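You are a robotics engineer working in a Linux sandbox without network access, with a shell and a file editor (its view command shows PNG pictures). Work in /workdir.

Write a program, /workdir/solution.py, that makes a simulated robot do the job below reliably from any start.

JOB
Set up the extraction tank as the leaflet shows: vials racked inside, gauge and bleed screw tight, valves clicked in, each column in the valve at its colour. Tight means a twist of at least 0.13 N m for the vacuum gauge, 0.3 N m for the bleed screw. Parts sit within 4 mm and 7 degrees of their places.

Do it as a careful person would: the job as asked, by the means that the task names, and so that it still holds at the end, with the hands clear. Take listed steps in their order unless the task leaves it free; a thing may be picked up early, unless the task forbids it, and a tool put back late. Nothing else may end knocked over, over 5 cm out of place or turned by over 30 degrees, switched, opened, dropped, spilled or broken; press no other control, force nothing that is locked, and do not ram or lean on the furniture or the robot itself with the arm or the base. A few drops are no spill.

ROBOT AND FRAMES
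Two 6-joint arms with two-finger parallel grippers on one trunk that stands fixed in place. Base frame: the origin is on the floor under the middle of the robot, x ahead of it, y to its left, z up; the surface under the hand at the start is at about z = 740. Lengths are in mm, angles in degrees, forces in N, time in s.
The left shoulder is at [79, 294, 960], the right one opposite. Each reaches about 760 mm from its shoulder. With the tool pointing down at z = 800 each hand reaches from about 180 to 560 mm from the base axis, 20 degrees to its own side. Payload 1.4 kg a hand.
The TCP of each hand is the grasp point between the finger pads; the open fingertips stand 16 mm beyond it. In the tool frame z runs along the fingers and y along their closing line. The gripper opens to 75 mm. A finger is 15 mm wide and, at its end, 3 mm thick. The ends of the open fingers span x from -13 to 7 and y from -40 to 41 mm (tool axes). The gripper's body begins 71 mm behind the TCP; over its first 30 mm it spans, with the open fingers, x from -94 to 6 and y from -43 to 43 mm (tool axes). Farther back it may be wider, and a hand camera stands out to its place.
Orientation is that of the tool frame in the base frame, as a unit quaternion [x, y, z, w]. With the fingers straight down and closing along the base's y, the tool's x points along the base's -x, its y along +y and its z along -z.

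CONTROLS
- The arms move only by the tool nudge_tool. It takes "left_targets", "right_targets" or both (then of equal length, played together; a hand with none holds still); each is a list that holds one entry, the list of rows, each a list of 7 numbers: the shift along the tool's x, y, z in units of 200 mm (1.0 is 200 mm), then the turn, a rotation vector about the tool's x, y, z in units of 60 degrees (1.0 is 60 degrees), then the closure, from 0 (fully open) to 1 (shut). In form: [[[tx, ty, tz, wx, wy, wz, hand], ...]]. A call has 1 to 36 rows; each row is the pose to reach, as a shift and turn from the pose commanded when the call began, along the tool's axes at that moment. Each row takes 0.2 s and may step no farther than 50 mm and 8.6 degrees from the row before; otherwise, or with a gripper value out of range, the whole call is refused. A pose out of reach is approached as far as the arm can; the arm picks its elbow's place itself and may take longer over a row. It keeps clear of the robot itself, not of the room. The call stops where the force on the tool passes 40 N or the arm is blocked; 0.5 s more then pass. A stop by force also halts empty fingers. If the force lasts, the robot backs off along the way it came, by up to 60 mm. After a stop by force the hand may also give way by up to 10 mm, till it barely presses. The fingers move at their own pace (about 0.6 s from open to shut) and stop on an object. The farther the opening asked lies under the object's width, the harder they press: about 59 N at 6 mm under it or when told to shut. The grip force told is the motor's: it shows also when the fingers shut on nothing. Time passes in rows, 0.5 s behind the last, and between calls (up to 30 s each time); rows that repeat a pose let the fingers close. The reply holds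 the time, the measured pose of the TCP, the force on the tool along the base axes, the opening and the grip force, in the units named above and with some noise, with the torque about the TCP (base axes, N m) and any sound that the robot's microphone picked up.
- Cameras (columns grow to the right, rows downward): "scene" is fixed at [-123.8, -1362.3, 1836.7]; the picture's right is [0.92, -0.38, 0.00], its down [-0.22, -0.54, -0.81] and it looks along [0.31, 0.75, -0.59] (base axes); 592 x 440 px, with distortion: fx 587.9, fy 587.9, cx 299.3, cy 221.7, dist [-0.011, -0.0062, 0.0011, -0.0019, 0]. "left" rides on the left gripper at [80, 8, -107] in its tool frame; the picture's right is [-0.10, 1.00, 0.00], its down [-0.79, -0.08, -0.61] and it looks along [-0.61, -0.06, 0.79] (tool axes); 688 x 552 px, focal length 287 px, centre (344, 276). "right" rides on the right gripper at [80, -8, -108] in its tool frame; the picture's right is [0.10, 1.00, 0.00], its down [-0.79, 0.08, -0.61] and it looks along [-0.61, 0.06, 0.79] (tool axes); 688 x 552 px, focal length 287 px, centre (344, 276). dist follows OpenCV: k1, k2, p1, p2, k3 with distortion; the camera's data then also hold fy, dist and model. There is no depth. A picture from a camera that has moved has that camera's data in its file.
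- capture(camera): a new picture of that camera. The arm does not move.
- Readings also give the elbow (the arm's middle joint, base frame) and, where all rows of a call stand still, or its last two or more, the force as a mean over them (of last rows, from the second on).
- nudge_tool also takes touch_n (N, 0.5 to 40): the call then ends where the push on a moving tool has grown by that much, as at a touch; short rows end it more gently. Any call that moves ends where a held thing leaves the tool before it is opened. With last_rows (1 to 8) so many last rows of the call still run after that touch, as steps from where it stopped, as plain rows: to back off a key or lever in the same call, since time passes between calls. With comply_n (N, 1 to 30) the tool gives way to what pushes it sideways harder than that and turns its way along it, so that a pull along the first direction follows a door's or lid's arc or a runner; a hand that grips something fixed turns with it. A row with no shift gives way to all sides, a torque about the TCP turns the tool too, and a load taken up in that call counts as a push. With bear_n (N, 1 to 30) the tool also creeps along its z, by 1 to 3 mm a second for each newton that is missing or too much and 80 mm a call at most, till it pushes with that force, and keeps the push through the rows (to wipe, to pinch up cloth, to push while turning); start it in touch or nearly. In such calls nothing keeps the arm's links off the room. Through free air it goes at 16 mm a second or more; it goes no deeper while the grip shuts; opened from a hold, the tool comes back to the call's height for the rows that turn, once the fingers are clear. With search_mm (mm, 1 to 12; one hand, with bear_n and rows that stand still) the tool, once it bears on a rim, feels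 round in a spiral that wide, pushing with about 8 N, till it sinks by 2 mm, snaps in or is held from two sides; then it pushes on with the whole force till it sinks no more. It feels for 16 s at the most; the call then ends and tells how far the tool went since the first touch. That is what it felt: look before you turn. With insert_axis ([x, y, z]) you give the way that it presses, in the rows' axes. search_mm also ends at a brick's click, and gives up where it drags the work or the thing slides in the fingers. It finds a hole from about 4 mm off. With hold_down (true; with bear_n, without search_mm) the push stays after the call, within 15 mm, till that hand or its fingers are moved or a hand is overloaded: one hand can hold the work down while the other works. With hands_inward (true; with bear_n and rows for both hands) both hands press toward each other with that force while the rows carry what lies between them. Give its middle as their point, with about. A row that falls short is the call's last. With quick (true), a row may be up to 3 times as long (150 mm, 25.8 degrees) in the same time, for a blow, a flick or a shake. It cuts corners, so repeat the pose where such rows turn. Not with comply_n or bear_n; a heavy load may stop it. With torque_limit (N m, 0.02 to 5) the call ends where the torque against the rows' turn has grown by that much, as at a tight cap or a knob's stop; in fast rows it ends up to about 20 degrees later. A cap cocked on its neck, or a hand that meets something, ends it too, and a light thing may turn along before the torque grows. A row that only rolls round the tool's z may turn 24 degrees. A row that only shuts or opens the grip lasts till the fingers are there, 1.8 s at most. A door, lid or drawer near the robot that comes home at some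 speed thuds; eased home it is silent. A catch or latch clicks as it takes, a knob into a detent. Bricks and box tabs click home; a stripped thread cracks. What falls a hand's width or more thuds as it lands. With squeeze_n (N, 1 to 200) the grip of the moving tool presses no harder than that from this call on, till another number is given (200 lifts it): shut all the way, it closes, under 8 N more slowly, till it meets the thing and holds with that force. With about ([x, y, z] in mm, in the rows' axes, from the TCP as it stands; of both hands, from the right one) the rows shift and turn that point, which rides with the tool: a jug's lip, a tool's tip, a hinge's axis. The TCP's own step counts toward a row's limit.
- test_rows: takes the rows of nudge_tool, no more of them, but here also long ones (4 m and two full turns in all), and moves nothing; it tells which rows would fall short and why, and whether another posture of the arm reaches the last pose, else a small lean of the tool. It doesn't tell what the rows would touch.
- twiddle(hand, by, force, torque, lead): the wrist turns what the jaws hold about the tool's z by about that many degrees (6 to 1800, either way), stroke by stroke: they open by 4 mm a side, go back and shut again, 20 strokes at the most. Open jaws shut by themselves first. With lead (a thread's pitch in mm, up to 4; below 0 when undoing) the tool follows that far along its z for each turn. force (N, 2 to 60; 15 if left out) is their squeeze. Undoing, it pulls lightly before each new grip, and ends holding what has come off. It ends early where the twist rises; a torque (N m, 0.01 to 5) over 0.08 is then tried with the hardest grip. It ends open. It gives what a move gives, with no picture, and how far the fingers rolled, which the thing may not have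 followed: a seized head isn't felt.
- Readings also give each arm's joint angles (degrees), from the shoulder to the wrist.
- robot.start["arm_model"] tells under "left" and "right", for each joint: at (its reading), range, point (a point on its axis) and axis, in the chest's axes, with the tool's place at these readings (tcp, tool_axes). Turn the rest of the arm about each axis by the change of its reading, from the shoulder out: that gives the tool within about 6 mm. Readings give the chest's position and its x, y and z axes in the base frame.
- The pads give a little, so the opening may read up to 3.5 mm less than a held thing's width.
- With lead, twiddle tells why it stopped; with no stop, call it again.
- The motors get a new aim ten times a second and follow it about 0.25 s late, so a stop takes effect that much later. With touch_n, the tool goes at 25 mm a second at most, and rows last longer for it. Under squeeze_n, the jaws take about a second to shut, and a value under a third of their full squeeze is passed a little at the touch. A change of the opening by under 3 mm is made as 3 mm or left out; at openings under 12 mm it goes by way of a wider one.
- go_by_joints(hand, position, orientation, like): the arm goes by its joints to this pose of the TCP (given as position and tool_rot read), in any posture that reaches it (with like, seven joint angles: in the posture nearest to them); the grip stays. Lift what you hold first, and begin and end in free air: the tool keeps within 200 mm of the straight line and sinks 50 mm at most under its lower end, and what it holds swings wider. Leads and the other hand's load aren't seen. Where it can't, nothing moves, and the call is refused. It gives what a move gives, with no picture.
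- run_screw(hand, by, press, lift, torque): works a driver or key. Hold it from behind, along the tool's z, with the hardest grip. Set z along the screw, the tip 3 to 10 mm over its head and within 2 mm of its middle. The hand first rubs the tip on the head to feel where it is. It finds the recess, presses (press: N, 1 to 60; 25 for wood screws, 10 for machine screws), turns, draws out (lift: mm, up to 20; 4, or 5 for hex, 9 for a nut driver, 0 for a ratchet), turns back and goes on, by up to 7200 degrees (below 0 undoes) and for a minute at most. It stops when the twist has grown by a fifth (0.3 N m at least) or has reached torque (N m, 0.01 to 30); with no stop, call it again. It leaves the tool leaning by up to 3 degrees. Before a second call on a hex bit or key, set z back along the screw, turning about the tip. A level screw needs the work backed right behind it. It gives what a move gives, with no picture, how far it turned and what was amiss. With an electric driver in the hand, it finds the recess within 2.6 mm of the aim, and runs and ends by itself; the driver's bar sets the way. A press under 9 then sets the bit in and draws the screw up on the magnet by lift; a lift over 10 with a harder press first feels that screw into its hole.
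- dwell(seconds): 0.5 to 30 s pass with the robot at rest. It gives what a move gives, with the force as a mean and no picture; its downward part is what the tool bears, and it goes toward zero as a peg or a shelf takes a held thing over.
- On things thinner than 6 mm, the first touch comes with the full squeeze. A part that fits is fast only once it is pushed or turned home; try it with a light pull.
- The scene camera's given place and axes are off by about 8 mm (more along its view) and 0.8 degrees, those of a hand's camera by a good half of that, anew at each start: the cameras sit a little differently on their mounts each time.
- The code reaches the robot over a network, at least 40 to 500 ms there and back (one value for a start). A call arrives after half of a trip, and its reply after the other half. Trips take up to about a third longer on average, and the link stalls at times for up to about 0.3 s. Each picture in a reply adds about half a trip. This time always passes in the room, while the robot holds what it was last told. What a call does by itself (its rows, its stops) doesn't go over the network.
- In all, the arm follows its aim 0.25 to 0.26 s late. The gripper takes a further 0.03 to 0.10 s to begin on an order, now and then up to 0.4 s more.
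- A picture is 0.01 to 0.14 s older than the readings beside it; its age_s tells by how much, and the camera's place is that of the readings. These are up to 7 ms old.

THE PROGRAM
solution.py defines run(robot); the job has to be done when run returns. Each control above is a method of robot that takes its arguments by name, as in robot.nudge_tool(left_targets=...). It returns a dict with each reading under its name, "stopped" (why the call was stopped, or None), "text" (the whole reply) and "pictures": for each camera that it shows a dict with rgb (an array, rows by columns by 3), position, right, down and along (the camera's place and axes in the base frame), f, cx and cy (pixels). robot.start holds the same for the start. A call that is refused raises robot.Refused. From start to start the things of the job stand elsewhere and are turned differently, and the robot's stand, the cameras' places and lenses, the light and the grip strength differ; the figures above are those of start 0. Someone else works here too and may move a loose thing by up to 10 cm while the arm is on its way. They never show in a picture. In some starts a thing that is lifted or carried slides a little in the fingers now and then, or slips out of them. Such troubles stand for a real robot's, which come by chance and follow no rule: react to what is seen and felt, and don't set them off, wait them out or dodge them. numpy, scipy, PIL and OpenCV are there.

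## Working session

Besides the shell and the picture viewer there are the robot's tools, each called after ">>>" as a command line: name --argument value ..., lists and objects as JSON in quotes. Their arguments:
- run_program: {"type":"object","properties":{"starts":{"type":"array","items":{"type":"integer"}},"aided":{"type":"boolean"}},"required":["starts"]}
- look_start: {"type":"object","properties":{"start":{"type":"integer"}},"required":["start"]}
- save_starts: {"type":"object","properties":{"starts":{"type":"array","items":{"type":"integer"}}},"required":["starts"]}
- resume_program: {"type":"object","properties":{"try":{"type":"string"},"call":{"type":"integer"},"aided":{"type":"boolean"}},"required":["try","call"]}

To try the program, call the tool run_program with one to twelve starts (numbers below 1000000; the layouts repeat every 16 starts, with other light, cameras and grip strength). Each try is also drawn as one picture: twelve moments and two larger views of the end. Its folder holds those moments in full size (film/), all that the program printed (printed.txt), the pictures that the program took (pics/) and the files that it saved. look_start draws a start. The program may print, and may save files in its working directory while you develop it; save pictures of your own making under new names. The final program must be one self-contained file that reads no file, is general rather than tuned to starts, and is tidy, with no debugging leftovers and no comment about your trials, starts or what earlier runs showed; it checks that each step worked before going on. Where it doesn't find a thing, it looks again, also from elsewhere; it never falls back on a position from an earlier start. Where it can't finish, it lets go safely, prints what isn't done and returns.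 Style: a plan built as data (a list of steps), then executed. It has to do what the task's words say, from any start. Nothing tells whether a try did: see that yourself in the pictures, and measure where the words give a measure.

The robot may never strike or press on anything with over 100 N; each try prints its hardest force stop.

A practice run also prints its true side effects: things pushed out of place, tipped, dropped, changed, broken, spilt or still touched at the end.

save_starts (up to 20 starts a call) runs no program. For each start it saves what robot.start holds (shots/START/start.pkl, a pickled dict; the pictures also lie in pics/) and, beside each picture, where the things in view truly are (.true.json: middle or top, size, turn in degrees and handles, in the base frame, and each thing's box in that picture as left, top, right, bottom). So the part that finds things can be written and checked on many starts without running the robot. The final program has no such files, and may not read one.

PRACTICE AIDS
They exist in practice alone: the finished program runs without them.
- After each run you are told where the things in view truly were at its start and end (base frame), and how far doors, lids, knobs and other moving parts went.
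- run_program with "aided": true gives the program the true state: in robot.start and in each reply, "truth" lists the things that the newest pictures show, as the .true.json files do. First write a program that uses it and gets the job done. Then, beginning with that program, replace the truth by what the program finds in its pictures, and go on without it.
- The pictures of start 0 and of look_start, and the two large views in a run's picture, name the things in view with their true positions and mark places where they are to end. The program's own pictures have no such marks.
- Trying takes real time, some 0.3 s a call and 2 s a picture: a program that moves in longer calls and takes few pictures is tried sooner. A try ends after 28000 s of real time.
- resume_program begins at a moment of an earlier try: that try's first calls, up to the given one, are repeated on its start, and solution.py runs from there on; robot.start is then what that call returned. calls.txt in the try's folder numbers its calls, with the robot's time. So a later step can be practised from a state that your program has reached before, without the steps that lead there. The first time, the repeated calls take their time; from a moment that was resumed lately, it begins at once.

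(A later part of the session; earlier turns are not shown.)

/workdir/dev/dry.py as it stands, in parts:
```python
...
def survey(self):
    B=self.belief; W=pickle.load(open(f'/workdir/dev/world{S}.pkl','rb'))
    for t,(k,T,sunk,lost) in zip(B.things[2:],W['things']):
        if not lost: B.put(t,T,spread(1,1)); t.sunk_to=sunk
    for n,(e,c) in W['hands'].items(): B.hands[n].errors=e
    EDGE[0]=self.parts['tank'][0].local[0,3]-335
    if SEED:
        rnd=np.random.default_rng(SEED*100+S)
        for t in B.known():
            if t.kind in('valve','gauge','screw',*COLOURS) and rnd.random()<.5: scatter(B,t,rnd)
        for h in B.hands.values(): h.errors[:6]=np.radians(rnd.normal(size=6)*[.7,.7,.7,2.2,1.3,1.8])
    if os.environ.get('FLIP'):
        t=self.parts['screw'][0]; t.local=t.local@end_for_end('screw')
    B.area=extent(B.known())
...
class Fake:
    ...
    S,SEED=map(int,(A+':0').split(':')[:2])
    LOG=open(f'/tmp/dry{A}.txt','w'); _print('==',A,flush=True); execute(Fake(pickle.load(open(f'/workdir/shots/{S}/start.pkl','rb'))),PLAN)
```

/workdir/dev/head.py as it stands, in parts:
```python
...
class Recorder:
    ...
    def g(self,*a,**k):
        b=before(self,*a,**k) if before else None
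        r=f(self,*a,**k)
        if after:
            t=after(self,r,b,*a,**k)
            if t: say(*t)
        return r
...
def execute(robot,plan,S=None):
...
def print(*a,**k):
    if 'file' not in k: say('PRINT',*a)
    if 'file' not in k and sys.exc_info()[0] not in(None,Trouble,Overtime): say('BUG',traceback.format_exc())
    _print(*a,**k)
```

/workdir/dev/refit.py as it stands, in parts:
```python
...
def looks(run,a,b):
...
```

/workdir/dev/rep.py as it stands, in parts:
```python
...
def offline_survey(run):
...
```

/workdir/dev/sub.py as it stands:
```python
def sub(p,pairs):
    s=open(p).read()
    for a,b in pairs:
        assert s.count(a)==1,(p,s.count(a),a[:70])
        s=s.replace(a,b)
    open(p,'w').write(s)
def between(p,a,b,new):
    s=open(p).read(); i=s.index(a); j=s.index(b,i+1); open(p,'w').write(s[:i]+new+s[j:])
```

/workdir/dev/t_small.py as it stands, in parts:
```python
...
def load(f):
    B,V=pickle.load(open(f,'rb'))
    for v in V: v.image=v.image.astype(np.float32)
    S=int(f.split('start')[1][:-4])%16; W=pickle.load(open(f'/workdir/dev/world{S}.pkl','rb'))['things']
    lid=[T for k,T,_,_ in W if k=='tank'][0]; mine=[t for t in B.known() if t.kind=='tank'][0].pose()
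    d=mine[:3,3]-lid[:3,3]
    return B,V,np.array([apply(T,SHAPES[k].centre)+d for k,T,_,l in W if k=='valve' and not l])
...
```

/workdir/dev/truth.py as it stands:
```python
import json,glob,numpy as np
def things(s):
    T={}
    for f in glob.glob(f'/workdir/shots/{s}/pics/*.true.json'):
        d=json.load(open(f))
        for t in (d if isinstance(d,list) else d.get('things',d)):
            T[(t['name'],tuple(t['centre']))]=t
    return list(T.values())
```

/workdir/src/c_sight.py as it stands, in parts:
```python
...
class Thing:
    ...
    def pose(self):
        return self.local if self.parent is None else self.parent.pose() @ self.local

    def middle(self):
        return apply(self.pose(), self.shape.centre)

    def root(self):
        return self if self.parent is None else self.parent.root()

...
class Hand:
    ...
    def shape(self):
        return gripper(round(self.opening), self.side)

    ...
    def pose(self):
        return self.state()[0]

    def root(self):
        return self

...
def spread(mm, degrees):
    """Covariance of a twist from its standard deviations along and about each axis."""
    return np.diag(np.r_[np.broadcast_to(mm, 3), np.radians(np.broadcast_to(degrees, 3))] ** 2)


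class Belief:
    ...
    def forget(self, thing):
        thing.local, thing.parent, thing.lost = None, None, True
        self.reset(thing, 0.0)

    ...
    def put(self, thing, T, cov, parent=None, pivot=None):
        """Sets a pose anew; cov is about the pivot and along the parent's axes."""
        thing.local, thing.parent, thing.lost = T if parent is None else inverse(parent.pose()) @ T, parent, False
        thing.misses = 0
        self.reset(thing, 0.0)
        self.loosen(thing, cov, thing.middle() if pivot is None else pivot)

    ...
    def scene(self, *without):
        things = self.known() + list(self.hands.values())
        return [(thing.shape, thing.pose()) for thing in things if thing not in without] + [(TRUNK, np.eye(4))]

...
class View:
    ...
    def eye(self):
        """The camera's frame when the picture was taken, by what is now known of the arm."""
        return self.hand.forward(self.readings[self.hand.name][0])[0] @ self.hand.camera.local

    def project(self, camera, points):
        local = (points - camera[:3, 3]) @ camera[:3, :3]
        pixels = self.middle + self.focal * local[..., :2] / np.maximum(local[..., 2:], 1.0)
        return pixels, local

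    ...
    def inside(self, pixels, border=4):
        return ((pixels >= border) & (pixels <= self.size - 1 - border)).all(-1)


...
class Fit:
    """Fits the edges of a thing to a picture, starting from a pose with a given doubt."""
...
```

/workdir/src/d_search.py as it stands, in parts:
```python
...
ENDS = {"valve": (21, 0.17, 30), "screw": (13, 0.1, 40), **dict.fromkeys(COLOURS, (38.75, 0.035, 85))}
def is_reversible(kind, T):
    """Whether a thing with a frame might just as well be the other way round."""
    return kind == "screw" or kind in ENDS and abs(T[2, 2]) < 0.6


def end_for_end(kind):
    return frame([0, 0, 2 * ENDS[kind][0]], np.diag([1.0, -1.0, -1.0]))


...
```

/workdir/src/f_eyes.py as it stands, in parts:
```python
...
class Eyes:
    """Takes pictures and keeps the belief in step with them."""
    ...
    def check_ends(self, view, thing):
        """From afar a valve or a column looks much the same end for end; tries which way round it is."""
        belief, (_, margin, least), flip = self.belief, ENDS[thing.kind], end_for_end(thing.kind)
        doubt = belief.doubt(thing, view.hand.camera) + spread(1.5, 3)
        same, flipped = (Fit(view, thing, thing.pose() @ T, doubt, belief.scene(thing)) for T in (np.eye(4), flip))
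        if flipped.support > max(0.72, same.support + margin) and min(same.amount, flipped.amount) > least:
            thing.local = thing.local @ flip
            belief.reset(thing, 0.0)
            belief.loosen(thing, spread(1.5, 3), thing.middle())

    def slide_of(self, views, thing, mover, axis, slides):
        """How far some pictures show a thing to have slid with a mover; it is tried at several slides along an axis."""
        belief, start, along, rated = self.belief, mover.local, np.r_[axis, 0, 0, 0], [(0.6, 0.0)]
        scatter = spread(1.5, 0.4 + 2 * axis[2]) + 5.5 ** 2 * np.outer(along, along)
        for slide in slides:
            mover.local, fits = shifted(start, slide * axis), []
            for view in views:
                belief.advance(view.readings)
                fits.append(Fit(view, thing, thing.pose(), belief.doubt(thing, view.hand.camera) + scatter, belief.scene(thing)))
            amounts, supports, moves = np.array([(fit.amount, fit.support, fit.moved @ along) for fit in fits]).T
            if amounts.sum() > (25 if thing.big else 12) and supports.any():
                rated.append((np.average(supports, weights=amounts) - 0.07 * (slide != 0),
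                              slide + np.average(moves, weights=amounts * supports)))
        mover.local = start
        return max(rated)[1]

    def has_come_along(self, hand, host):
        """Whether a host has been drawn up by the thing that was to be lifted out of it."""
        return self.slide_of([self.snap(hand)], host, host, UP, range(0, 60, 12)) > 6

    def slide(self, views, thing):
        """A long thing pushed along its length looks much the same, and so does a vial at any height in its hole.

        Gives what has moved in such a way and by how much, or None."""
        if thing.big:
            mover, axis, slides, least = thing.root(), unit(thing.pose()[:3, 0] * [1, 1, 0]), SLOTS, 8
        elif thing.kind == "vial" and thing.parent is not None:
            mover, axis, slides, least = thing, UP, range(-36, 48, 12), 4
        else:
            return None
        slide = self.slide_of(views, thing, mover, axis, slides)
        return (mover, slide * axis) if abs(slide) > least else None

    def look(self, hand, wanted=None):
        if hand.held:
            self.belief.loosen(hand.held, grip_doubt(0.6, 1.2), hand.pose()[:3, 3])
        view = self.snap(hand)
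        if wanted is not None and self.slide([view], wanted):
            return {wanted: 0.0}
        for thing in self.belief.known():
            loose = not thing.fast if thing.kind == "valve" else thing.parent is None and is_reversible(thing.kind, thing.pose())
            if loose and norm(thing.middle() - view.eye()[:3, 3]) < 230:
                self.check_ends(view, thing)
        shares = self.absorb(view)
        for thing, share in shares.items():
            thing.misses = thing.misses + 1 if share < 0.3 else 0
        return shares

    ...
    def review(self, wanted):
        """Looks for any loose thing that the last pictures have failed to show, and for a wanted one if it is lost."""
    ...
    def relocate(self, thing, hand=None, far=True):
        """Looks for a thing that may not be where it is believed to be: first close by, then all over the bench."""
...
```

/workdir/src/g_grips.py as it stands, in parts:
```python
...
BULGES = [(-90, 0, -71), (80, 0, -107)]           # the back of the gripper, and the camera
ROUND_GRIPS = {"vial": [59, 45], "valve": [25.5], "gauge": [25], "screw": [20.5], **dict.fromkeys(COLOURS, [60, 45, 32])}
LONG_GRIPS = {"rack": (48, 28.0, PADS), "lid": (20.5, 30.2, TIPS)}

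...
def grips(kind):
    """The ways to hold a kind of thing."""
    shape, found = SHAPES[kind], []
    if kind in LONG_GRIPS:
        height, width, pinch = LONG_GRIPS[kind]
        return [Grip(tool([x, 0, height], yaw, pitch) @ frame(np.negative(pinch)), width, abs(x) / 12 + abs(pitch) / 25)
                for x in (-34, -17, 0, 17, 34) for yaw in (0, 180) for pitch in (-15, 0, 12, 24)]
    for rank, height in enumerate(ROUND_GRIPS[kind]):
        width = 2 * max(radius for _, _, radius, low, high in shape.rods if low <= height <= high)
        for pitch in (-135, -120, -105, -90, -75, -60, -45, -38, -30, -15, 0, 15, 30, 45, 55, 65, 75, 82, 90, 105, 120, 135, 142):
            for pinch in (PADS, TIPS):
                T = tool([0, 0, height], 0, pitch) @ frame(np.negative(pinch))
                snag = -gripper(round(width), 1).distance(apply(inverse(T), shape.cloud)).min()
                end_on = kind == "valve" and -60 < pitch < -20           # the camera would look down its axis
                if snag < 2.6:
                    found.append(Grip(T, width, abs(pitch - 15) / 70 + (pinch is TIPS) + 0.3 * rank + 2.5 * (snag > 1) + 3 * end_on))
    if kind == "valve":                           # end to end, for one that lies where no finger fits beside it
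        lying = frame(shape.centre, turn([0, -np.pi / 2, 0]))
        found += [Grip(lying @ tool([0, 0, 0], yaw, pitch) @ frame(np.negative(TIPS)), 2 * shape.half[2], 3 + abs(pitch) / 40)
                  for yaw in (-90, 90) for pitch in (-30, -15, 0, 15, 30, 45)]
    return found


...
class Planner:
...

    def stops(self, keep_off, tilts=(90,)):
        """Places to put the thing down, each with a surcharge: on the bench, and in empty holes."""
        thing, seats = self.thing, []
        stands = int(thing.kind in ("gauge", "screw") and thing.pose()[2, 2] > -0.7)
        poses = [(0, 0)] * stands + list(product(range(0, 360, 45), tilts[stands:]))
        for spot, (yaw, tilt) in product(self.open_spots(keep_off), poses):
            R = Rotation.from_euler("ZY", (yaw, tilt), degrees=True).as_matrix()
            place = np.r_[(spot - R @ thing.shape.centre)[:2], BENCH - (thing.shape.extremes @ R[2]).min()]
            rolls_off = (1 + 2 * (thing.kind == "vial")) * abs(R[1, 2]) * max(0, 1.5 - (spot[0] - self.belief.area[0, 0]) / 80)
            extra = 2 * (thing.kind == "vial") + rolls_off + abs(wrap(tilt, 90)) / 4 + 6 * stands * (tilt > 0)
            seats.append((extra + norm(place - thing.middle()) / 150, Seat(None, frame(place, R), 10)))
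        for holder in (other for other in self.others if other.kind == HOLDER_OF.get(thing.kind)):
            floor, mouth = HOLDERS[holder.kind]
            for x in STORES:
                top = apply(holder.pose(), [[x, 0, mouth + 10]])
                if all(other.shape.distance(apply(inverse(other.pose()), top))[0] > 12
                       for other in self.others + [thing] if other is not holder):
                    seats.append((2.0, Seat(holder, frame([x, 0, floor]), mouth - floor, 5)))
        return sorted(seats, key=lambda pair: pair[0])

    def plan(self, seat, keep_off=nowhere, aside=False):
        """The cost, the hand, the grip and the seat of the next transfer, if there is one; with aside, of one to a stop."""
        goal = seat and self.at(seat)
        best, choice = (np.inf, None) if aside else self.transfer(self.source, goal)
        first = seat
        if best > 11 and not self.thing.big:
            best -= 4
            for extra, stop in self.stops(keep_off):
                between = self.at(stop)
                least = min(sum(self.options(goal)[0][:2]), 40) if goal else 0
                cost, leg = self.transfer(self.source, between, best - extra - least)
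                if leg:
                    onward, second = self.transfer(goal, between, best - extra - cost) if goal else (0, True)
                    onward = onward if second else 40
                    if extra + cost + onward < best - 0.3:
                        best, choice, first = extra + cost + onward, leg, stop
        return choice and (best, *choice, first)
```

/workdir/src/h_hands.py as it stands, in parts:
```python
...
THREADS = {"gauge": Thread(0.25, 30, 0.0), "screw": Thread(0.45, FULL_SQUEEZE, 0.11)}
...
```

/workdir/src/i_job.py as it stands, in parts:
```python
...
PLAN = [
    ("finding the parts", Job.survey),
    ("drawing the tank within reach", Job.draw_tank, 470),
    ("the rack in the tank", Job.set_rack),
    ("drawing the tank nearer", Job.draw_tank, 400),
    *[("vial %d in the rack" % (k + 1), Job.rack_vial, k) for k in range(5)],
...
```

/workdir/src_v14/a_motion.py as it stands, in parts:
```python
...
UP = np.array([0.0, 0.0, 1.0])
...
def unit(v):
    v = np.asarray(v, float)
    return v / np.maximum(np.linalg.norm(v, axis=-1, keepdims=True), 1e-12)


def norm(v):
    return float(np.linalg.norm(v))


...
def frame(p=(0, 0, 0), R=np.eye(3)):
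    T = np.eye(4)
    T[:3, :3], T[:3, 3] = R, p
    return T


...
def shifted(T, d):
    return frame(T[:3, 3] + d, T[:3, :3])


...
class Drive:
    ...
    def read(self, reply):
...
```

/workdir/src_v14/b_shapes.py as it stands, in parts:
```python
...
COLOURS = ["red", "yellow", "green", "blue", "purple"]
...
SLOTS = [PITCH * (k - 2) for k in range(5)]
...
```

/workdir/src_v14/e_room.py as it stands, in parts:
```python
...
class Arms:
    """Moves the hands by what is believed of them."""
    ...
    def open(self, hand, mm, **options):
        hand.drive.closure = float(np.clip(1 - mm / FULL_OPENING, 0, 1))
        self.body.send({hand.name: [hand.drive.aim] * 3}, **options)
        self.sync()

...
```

View /workdir/v/a.png

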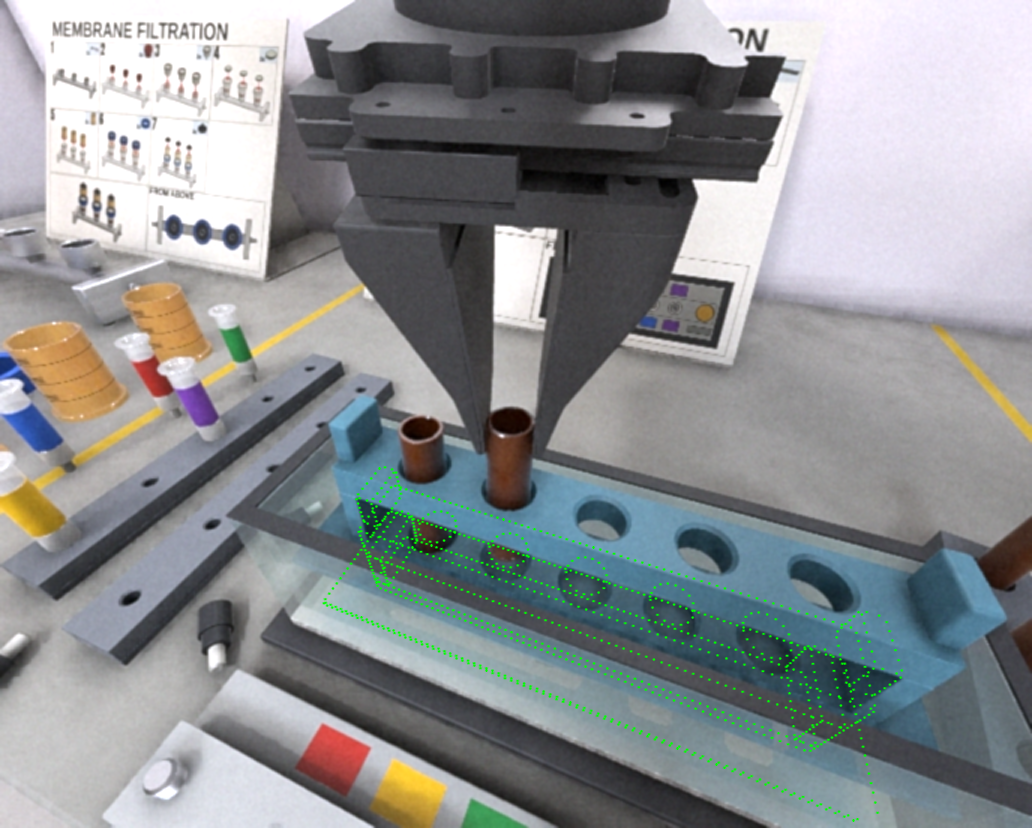

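```bash
cd /workdir; cat > /tmp/p4.py <<'EOF'
from sub import *
sub('src/f_eyes.py',[
("[(0.6, 0.0)]","[(0.45, 0.0)]"),
('''            mover, axis, slides, least = thing.root(), unit(thing.pose()[:3, 0] * [1, 1, 0]), SLOTS, 8
        elif thing.kind == "vial" and thing.parent is not None:
            mover, axis, slides, least = thing, UP, range(-36, 48, 12), 4
        else:
            return None
        slide = self.slide_of(views, thing, mover, axis, slides)
        return (mover, slide * axis) if abs(slide) > least else None
''','''            axis = unit(thing.pose()[:3, 0] * [1, 1, 0])
            slide = self.slide_of(views, thing, thing.root(), axis, SLOTS)
            return (thing.root(), slide * axis) if abs(slide) > 8 else None
        if thing.kind == "vial" and thing.parent is not None:
            bottom = 5 - thing.local[2, 3]
            slide = max(bottom, self.slide_of(views, thing, thing, UP, [mm for mm in range(-36, 48, 12) if mm > bottom - 8]))
            return (thing, slide * UP) if abs(slide) > (5 if len(views) > 1 else 11) else None
        return None
'''),
])
EOF
PYTHONPATH=dev:$PYTHONPATH python /tmp/p4.py; grep -n "screw" runs/014_start42/log.txt | cut -c1-170 | head -20; cd dev; cat t_flip.py
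```

```text
174: 372   650 STEP the vacuum gauge screwed tight
204: 460   848 STEP the bleed screw screwed tight
205: 460   848  plan screw [ 503.  -451.4  752.3] axis [-0.  0.  1.] right a15 w26 [ 0.   0.  20.5] cost 0.1   0.1s
210: 467   862 PRINT Trying again, since the screw has slipped out.
211: 468   863   ABANDON screw
212: 471   868   relocate screw
213: 483   893   found screw [ 454.6 -502.8  752.8]
214: 483   893   RELOCATED screw [ 499.7 -451.2  786.4] -> [ 454.6 -502.8  752.8] axis [-0.  0.  1.]  None
215: 483   893  plan screw [ 454.6 -502.8  752.8] axis [-0.  0.  1.] right a30 w26 [ 0.   0.  20.5] cost 0.5   0.2s
217: 485   896   relocate screw
218: 491   907   stays screw [ 454.6 -502.8  752.8] -> [ 453.4 -505.1  752.8] axis [-0.  0.  1.]  None
301: 611  1083 PRINT Trying again, since the screw doesn't go into the lid.
314:<run_path>.Trouble: the screw doesn't go into the lid
325:  File "solution.py", line 2655, in screw_on
from refit import *
W={'valve':21,'vial':33,**dict.fromkeys(COLOURS,38.75)}
for run in sys.argv[1:]:
    o=[]
    for k,B,eyes,v in looks(run,0,9999):
        cam=v.hand.camera
        for t in B.known():
            if t.kind not in W or t.kind=='vial' or norm(t.middle()-cam.pose()[:3,3])>230: continue
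            held=norm(t.middle()-v.hand.pose()[:3,3])<32 and v.hand.opening<20
            if not held and abs(t.pose()[2,2])>.7: continue
            d=spread(1.5,3); f=Fit(v,t,t.pose(),d,B.scene(t)); g=Fit(v,t,t.pose()@frame([0,0,2*W[t.kind]],np.diag([1.,-1,-1])),d,B.scene(t))
            if f.amount>8 and g.amount>8: o.append((k,t.kind[:3],'H' if held else 'l',f.support,g.support,f.amount,g.amount))
    D=np.array([r[3]-r[4] for r in o])
    print(run,len(o),'margin pct',np.percentile(D,[5,10,25,50,75]) if len(o) else '')
    print('   ',' | '.join('%d %s%s %.2f %.2f (%d %d)'%r for r in o if r[3]-r[4]<.1))
```

```bash
cd /workdir/dev; export OPENBLAS_NUM_THREADS=1; cat > t_tmp.py <<'EOF'
from refit import *
for run in sys.argv[1:]:
    log=open(f'/workdir/runs/{run}/log.txt').read().split('\n'); a=[int(l.split()[0]) for l in log if "STEP the vacuum" in l][0]; b=[int(l.split()[0]) for l in log if "STEP valve 1" in l or 'PRINT Trying again, since the screw doesn' in l][0]
    o=[]
    for k,B,eyes,v in looks(run,a,b):
        cam=v.hand.camera; t=eyes.parts['screw'][0]
        if t.lost or norm(t.middle()-cam.pose()[:3,3])>230: continue
        held=norm(t.middle()-v.hand.pose()[:3,3])<32 and v.hand.opening<30
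        if t.middle()[2]>850 and not held: continue
        d=spread(1.5,3); f=Fit(v,t,t.pose(),d,B.scene(t)); g=Fit(v,t,t.pose()@end_for_end('screw'),d,B.scene(t))
        o.append('%d%s %.2f %.2f (%d %d)'%(k,'H' if held else 'l',f.support,g.support,f.amount,g.amount))
    print(run,' | '.join(o[:8]),flush=True)
EOF
(python t_tmp.py 014_start{23,27,28,29,32,33} > /tmp/s1.txt 2>&1 &  python t_tmp.py 014_start{34,36,37,41,42,47} > /tmp/s2.txt 2>&1; wait); cat /tmp/s1.txt /tmp/s2.txt
```

```text
014_start23 630l 0.98 0.39 (115 143) | 635H 0.90 0.31 (94 147) | 637H 0.66 0.22 (98 137) | 646H 0.64 0.25 (100 146)
014_start27 478l 0.94 0.38 (100 126) | 483H 0.94 0.26 (80 121) | 485H 0.62 0.20 (81 120) | 495H 0.60 0.18 (83 141)
014_start28 392l 0.95 0.47 (102 126) | 397H 0.97 0.26 (83 130) | 399H 0.88 0.33 (81 135) | 408H 0.87 0.33 (85 128)
014_start29 369l 0.96 0.44 (98 121) | 391l 0.99 0.38 (113 139) | 396H 0.86 0.25 (89 124) | 398H 0.79 0.34 (90 123) | 409H 0.85 0.24 (91 122)
014_start32 274l 0.96 0.39 (90 112) | 279l 0.97 0.36 (97 118) | 364l 0.00 0.00 (101 128) | 378l 0.73 0.31 (101 129) | 383H 0.91 0.29 (80 124) | 385H 0.82 0.29 (78 127) | 394H 0.92 0.34 (81 116)
014_start33 560l 0.98 0.44 (96 122) | 565H 0.92 0.27 (77 112) | 567H 0.91 0.31 (77 115) | 579H 0.88 0.27 (77 115)
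014_start34 253l 0.88 0.27 (106 132) | 258l 0.89 0.31 (103 137) | 333l 0.89 0.42 (106 132) | 338H 0.89 0.26 (86 136) | 340H 0.93 0.29 (79 123) | 350H 0.89 0.30 (85 125)
014_start36 415l 0.97 0.45 (97 121) | 420H 0.81 0.24 (83 114) | 422H 0.84 0.25 (79 113) | 431H 0.86 0.29 (82 120)
014_start37 579l 0.10 0.14 (112 140) | 593l 0.99 0.34 (124 148) | 598H 0.74 0.42 (101 121) | 600H 0.84 0.49 (102 127) | 611H 0.89 0.43 (93 136) | 614H 0.88 0.36 (103 140) | 622H 0.84 0.47 (103 135)
014_start41 407l 0.97 0.42 (99 127) | 412H 0.91 0.25 (80 131) | 414H 0.61 0.16 (80 121) | 424H 0.58 0.14 (81 122)
014_start42 463l 0.95 0.44 (101 127) | 485l 0.30 0.72 (114 141) | 497H 0.46 0.80 (101 145) | 499H 0.48 0.70 (105 144) | 509H 0.49 0.73 (106 145) | 516H 0.41 0.75 (109 149) | 518H 0.44 0.71 (112 147) | 525H 0.39 0.73 (108 149)
014_start47 434l 0.71 0.30 (104 126) | 439H 0.75 0.22 (85 140) | 441H 0.92 0.33 (86 125) | 453H 0.87 0.29 (88 142)
```

```bash
cd /workdir; cat > /tmp/p5.py <<'EOF'
from sub import *
sub('src/f_eyes.py',[
('''        if flipped.support > max(0.72, same.support + margin) and min(same.amount, flipped.amount) > least:
''','''        surplus = flipped.support - same.support - margin
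        if surplus > 0 and flipped.support > 0.72 - 0.4 * surplus and min(same.amount, flipped.amount) > least:
'''),
('''            loose = not thing.fast if thing.kind == "valve" else thing.parent is None and is_reversible(thing.kind, thing.pose())
            if loose and norm(thing.middle() - view.eye()[:3, 3]) < 230:
''','''            loose = thing.parent is None and is_reversible(thing.kind, thing.pose()) if thing.kind in COLOURS else not thing.fast
            if thing.kind in ENDS and loose and norm(thing.middle() - view.eye()[:3, 3]) < 230:
'''),
('''From afar a valve or a column looks much''','''From afar a valve, a column or the screw looks much'''),
])
EOF
PYTHONPATH=dev:$PYTHONPATH python /tmp/p5.py; cd dev; export OPENBLAS_NUM_THREADS=1; (FLIP=1 python dry.py 10 3 > /tmp/s1.txt 2>&1 & sleep 2; FLIP=1 python dry.py 5:1 0 > /tmp/s2.txt 2>&1; wait); cat /tmp/s1.txt /tmp/s2.txt; grep -h "plan screw\|BUG\|PRINT" /tmp/dry{10,3,5:1,0}.txt | cut -c1-200
```

```text
== 10
clock 0 pics 0 cpu 68
== 3
Trouble with the bleed screw screwed tight: no hand can bring the screw to its place.
Trouble with the bleed screw screwed tight: no hand can bring the screw to its place.
Trouble with the bleed screw screwed tight: no hand can bring the screw to its place.
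FAILED the bleed screw screwed tight
clock 0 pics 0 cpu 118
== 5:1
clock 0 pics 0 cpu 72
== 0
clock 0 pics 0 cpu 124
   0     0  plan screw [ 503.6 -450.9  752.3] axis [ 0. -0. -1.] right a-135 w26 [ 1.8  0.  15.9] cost 31.4 STOP [ 529.  -110.7  753. ] None  0.8s
   0     0  plan screw [528.9 -97.7 753. ] axis [0. 1. 0.] left a-38 w26 [ 0.   0.  20.5] cost 8.3 STOP [529.  -13.7 740. ] None  0.8s
   0     0  plan screw [528.9 -13.8 753. ] axis [0. 0. 1.] right a30 w26 [ 0.   0.  20.5] cost 0.7   0.2s
   0     0  plan screw [ 493.9 -204.4  751.8] axis [-0. -0. -1.] NO PLAN  0.7s
   0     0  plan screw [ 493.9 -204.4  751.8] axis [-0. -0. -1.] NO PLAN TIGHT 0.7s
   0     0 PRINT Trouble with the bleed screw screwed tight: no hand can bring the screw to its place.
   0     0  plan screw [ 493.9 -204.4  751.8] axis [-0. -0. -1.] NO PLAN  0.7s
   0     0  plan screw [ 493.9 -204.4  751.8] axis [-0. -0. -1.] NO PLAN TIGHT 0.7s
   0     0 PRINT Trouble with the bleed screw screwed tight: no hand can bring the screw to its place.
   0     0  plan screw [ 493.9 -204.4  751.8] axis [-0. -0. -1.] NO PLAN  0.7s
   0     0  plan screw [ 493.9 -204.4  751.8] axis [-0. -0. -1.] NO PLAN TIGHT 0.7s
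   0     0 PRINT Trouble with the bleed screw screwed tight: no hand can bring the screw to its place.
   0     0 PRINT FAILED the bleed screw screwed tight
   0     0  plan screw [ 610.1 -503.3  752.7] axis [ 0. -0. -1.] right a-135 w26 [ 1.8  0.  15.9] cost 29.9 STOP [ 570.8 -200.4  753. ] None  0.6s
   0     0  plan screw [ 570.8 -187.4  753. ] axis [0. 1. 0.] right a75 w26 [-3.8  0.  23.6] cost 11.0   0.6s
   0     0  plan screw [ 496.3 -404.2  752.7] axis [ 0. -0. -1.] right a-135 w26 [ 1.8  0.  15.9] cost 32.7 STOP [ 526.4 -137.5  753. ] None  0.7s
   0     0  plan screw [ 526.4 -124.6  753. ] axis [0. 1. 0.] right a75 w26 [-3.8  0.  23.6] cost 13.8   1.0s
```

```bash
cd /workdir; cat > /tmp/p6.py <<'EOF'
from sub import *
sub('src/g_grips.py',[
('''"gauge": [25], "screw": [20.5],''','''"gauge": [25], "screw": [20.5],'''),
('''        for pitch in (-135, -120, -105, -90, -75, -60, -45, -38, -30, -15, 0, 15, 30, 45, 55, 65, 75, 82, 90, 105, 120, 135, 142):
''','''        for pitch in PITCHES + [-165, -150, 150, 165, 180] * (kind in THREADS):
'''),
('''LONG_GRIPS = {''','''PITCHES = [-135, -120, -105, -90, -75, -60, -45, -38, -30, -15, 0, 15, 30, 45, 55, 65, 75, 82, 90, 105, 120, 135, 142]
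LONG_GRIPS = {'''),
('''            for extra, stop in self.stops(keep_off):
''','''            for extra, stop in self.stops(keep_off, (90, 105, 120) if self.thing.pose()[2, 2] < -0.7 else (90,)):
'''),
('''    def stops(self, keep_off, tilts=(90,)):''','''    def stops(self, keep_off, tilts):'''),
('''stands = int(thing.kind in ("gauge", "screw") and''','''stands = int(thing.kind in THREADS and'''),
])
sub('dev/dry.py',[("t=self.parts['screw'][0]; t.local=t.local@end_for_end('screw')","k=os.environ['FLIP']; t=self.parts[k][0]; t.local=t.local@frame([0,0,2*t.shape.centre[2]],np.diag([1.,-1,-1]))"),
("execute(Fake(pickle.load(open(f'/workdir/shots/{S}/start.pkl','rb'))),PLAN)","execute(Fake(pickle.load(open(f'/workdir/shots/{S}/start.pkl','rb'))),PLAN[:13] if os.environ.get('FLIP') else PLAN)")])
EOF
PYTHONPATH=dev:$PYTHONPATH python /tmp/p6.py; cd dev; export OPENBLAS_NUM_THREADS=1; (FLIP=screw python dry.py 10 3 7 12 > /tmp/s1.txt 2>&1 & sleep 2; FLIP=gauge python dry.py 5:1 0 9 14 > /tmp/s2.txt 2>&1; wait); cat /tmp/s1.txt /tmp/s2.txt; grep -h "plan screw\|BUG\|PRINT" /tmp/dry{10,3,7,12}.txt | cut -c1-200;  grep -h "plan gauge\|BUG\|PRINT" /tmp/dry{5:1,0,9,14}.txt | cut -c1-200
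```

```text
== 10
clock 0 pics 0 cpu 23
== 3
clock 0 pics 0 cpu 40
== 7
clock 0 pics 0 cpu 61
== 12
clock 0 pics 0 cpu 84
== 5:1
clock 0 pics 0 cpu 29
== 0
clock 0 pics 0 cpu 44
== 9
clock 0 pics 0 cpu 62
== 14
clock 0 pics 0 cpu 86
   0     0  plan screw [ 503.6 -450.9  752.3] axis [ 0. -0. -1.] right a-135 w26 [ 1.8  0.  15.9] cost 25.3 STOP [ 373.6 -433.7  759.3] None  2.7s
   0     0  plan screw [ 361.  -433.7  755.9] axis [-1.   0.  -0.3] right a-60 w26 [ 0.   0.  20.5] cost 7.9   0.4s
   0     0  plan screw [ 493.9 -204.4  751.8] axis [-0. -0. -1.] right a-135 w26 [ 1.8  0.  15.9] cost 26.8 STOP [279.  -42.1 759.3] None  3.2s
   0     0  plan screw [278.9 -54.7 755.9] axis [-0.  -1.  -0.3] right a-60 w26 [ 4.9  0.  21. ] cost 9.2   0.8s
   0     0  plan screw [ 614.7 -322.8  751.9] axis [ 0. -0. -1.] right a-135 w26 [ 1.8  0.  15.9] cost 22.0 STOP [ 349.6 -245.4  753. ] None  2.2s
   0     0  plan screw [ 358.7 -254.6  753. ] axis [ 0.7 -0.7  0. ] right a55 w26 [-2.5  0.  24.7] cost 7.1   0.2s
   0     0  plan screw [ 462.3 -398.8  752.7] axis [ 0.  0. -1.] right a-135 w26 [ 1.8  0.  15.9] cost 23.6 STOP [ 373.9 -431.2  759.3] None  2.9s
   0     0  plan screw [ 361.3 -431.1  755.9] axis [-1.   0.  -0.3] right a-60 w26 [ 0.   0.  20.5] cost 10.4   0.2s
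   0     0  plan gauge [ 471.4 -566.9  756.4] axis [-0.  0. -1.] right a142 w40 [-4.3  0.  22.7] cost 17.5 STOP [ 367.1 -475.1  760. ] None  4.1s
   0     0  plan gauge [ 378.6 -463.3  760. ] axis [0.7 0.7 0. ] right a55 w40 [-2.5  0.  29.2] cost 5.7   0.3s
   0     0  plan gauge [ 476.1 -491.9  756.4] axis [-0.  0. -1.] right a-135 w40 [ 1.8  0.  20.4] cost 18.1 STOP [ 526.4 -141.1  760. ] None  3.3s
   0     0  plan gauge [ 526.4 -124.6  760. ] axis [0. 1. 0.] left a-45 w40 [ 0.  0. 25.] cost 6.3   0.4s
   0     0  plan gauge [ 425.9 -342.1  756.2] axis [ 0. -0. -1.] right a150 w40 [-4.   0.  22.1] cost 23.5 STOP [524.1  68.9 767.9] None  3.9s
   0     0  plan gauge [524.   84.7 763.6] axis [ 0.   1.  -0.3] left a65 w40 [ 0.  0. 25.] cost 8.2   0.4s
   0     0  plan gauge [ 412.4 -478.1  756.5] axis [ 0. -0. -1.] right a-135 w40 [ 1.8  0.  20.4] cost 23.2 STOP [ 338.1 -115.4  760. ] None  4.1s
   0     0  plan gauge [ 338.1 -132.1  760. ] axis [-0. -1.  0.] right a-38 w40 [ 0.  0. 25.] cost 7.0   0.9s
```

```bash
cd /workdir/dev; export OPENBLAS_NUM_THREADS=1; (python dry.py 15 2:1 > /tmp/s1.txt 2>&1 & sleep 2; python dry.py 6:2 9 > /tmp/s2.txt 2>&1; wait); cat /tmp/s1.txt /tmp/s2.txt; grep -h "BUG\|PRINT" /tmp/dry{15,2:1,6:2,9}.txt | cut -c1-200; cd ..; python -m pyflakes --version 2>/dev/null; dev/build.sh dev/head.py; sed -n '/def relocate/,/def seek/p' src/f_eyes.py | head -5
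```

```text
== 15
clock 0 pics 0 cpu 55
== 2:1
clock 0 pics 0 cpu 124
== 6:2
clock 0 pics 0 cpu 53
== 9
clock 0 pics 0 cpu 123
2946 solution.py
    def relocate(self, thing, hand=None, far=True):
        """Looks for a thing that may not be where it is believed to be: first close by, then all over the bench."""
        belief, last = self.belief, thing.middle()
        hand, thing.misses = hand or self.nearest_hand(last), 0
        views, doubted = self.circle(hand, thing), not thing.lost
```

```bash
cd /workdir/dev; export OPENBLAS_NUM_THREADS=1; cat > t_tmp.py <<'EOF'
from rep import *
B,eyes,V=offline_survey('014_start34'); del eyes.bears_out
def circle(h,t,place=None):
    Eyes.circle(eyes,h,t,place)
    m=t.middle(); return sorted(V,key=lambda v:norm(v.eye()[:3,3]-m)+1000*(not v.inside(v.project(v.eye(),m[None])[0])[0]))[:3]
eyes.circle=circle; eyes.snap=lambda h:V[7]; Arms.travel=lambda *a:None
eyes.views_of=lambda h,l,o:[v for v in V if v.hand is h]
for t in [eyes.parts['lid'][0],eyes.parts['strip'][0],eyes.parts['valve'][0],eyes.parts['valve'][4],eyes.parts['screw'][0]]:
    m=t.middle(); t0=time.time(); t.local=shifted(t.local,34*t.local[:3,0] if t.big else np.array([20,10,0.])); eyes.relocate(t); print(t.kind,t.middle()-m,t.lost,time.time()-t0)
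t=eyes.parts['valve'][1]; m=t.middle(); B.forget(t); t0=time.time(); eyes.review(t); print(t.middle()-m,time.time()-t0)
t=eyes.parts['vial'][2]; m=t.middle(); B.put(t,shifted(t.pose(),25*UP),spread(1,1),eyes.parts['tray'][0]); print(t.local[:3,3]); eyes.relocate(t); print(t.middle()-m)
print(eyes.look(B.hands['left'],eyes.parts['strip'][0]).values(), eyes.has_come_along(B.hands['left'],eyes.parts['strip'][0]))
EOF
python t_tmp.py
```

```text
lid [-0.17 -0.03  0.17] False 1.3526980876922607
strip [-0.28  0.35  0.33] False 1.3769729137420654
valve [-0.   -0.17 -0.17] False 3.5597732067108154
valve [0.03 0.12 0.18] False 10.996115922927856
screw [-0.28 -0.27  0.73] False 3.6094107627868652
[-0.03 -0.17 -0.07] 7.033666133880615
[95.43  0.47 29.7 ]
[ 0.04 -0.19  0.22]
dict_values([0.8775969491633888, 0.9104660728743006, 0.7679418844745068, 0.7547972039531753, 0.5772960826788398, 0.9493716098412548, 0.7452495300993499, 1.0, 0.9413502305183331, 0.9565924124259606, 0.9181865726908116, 0.9317025681864588, 0.944740705503685, 0.6862990378840715, 0.44934799821319993]) False
```

```bash
cd /workdir; rm -rf src_v15; cp -r src src_v15
python -c "import ast;ast.parse(open('solution.py').read())"
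```

```text
(no output)
```

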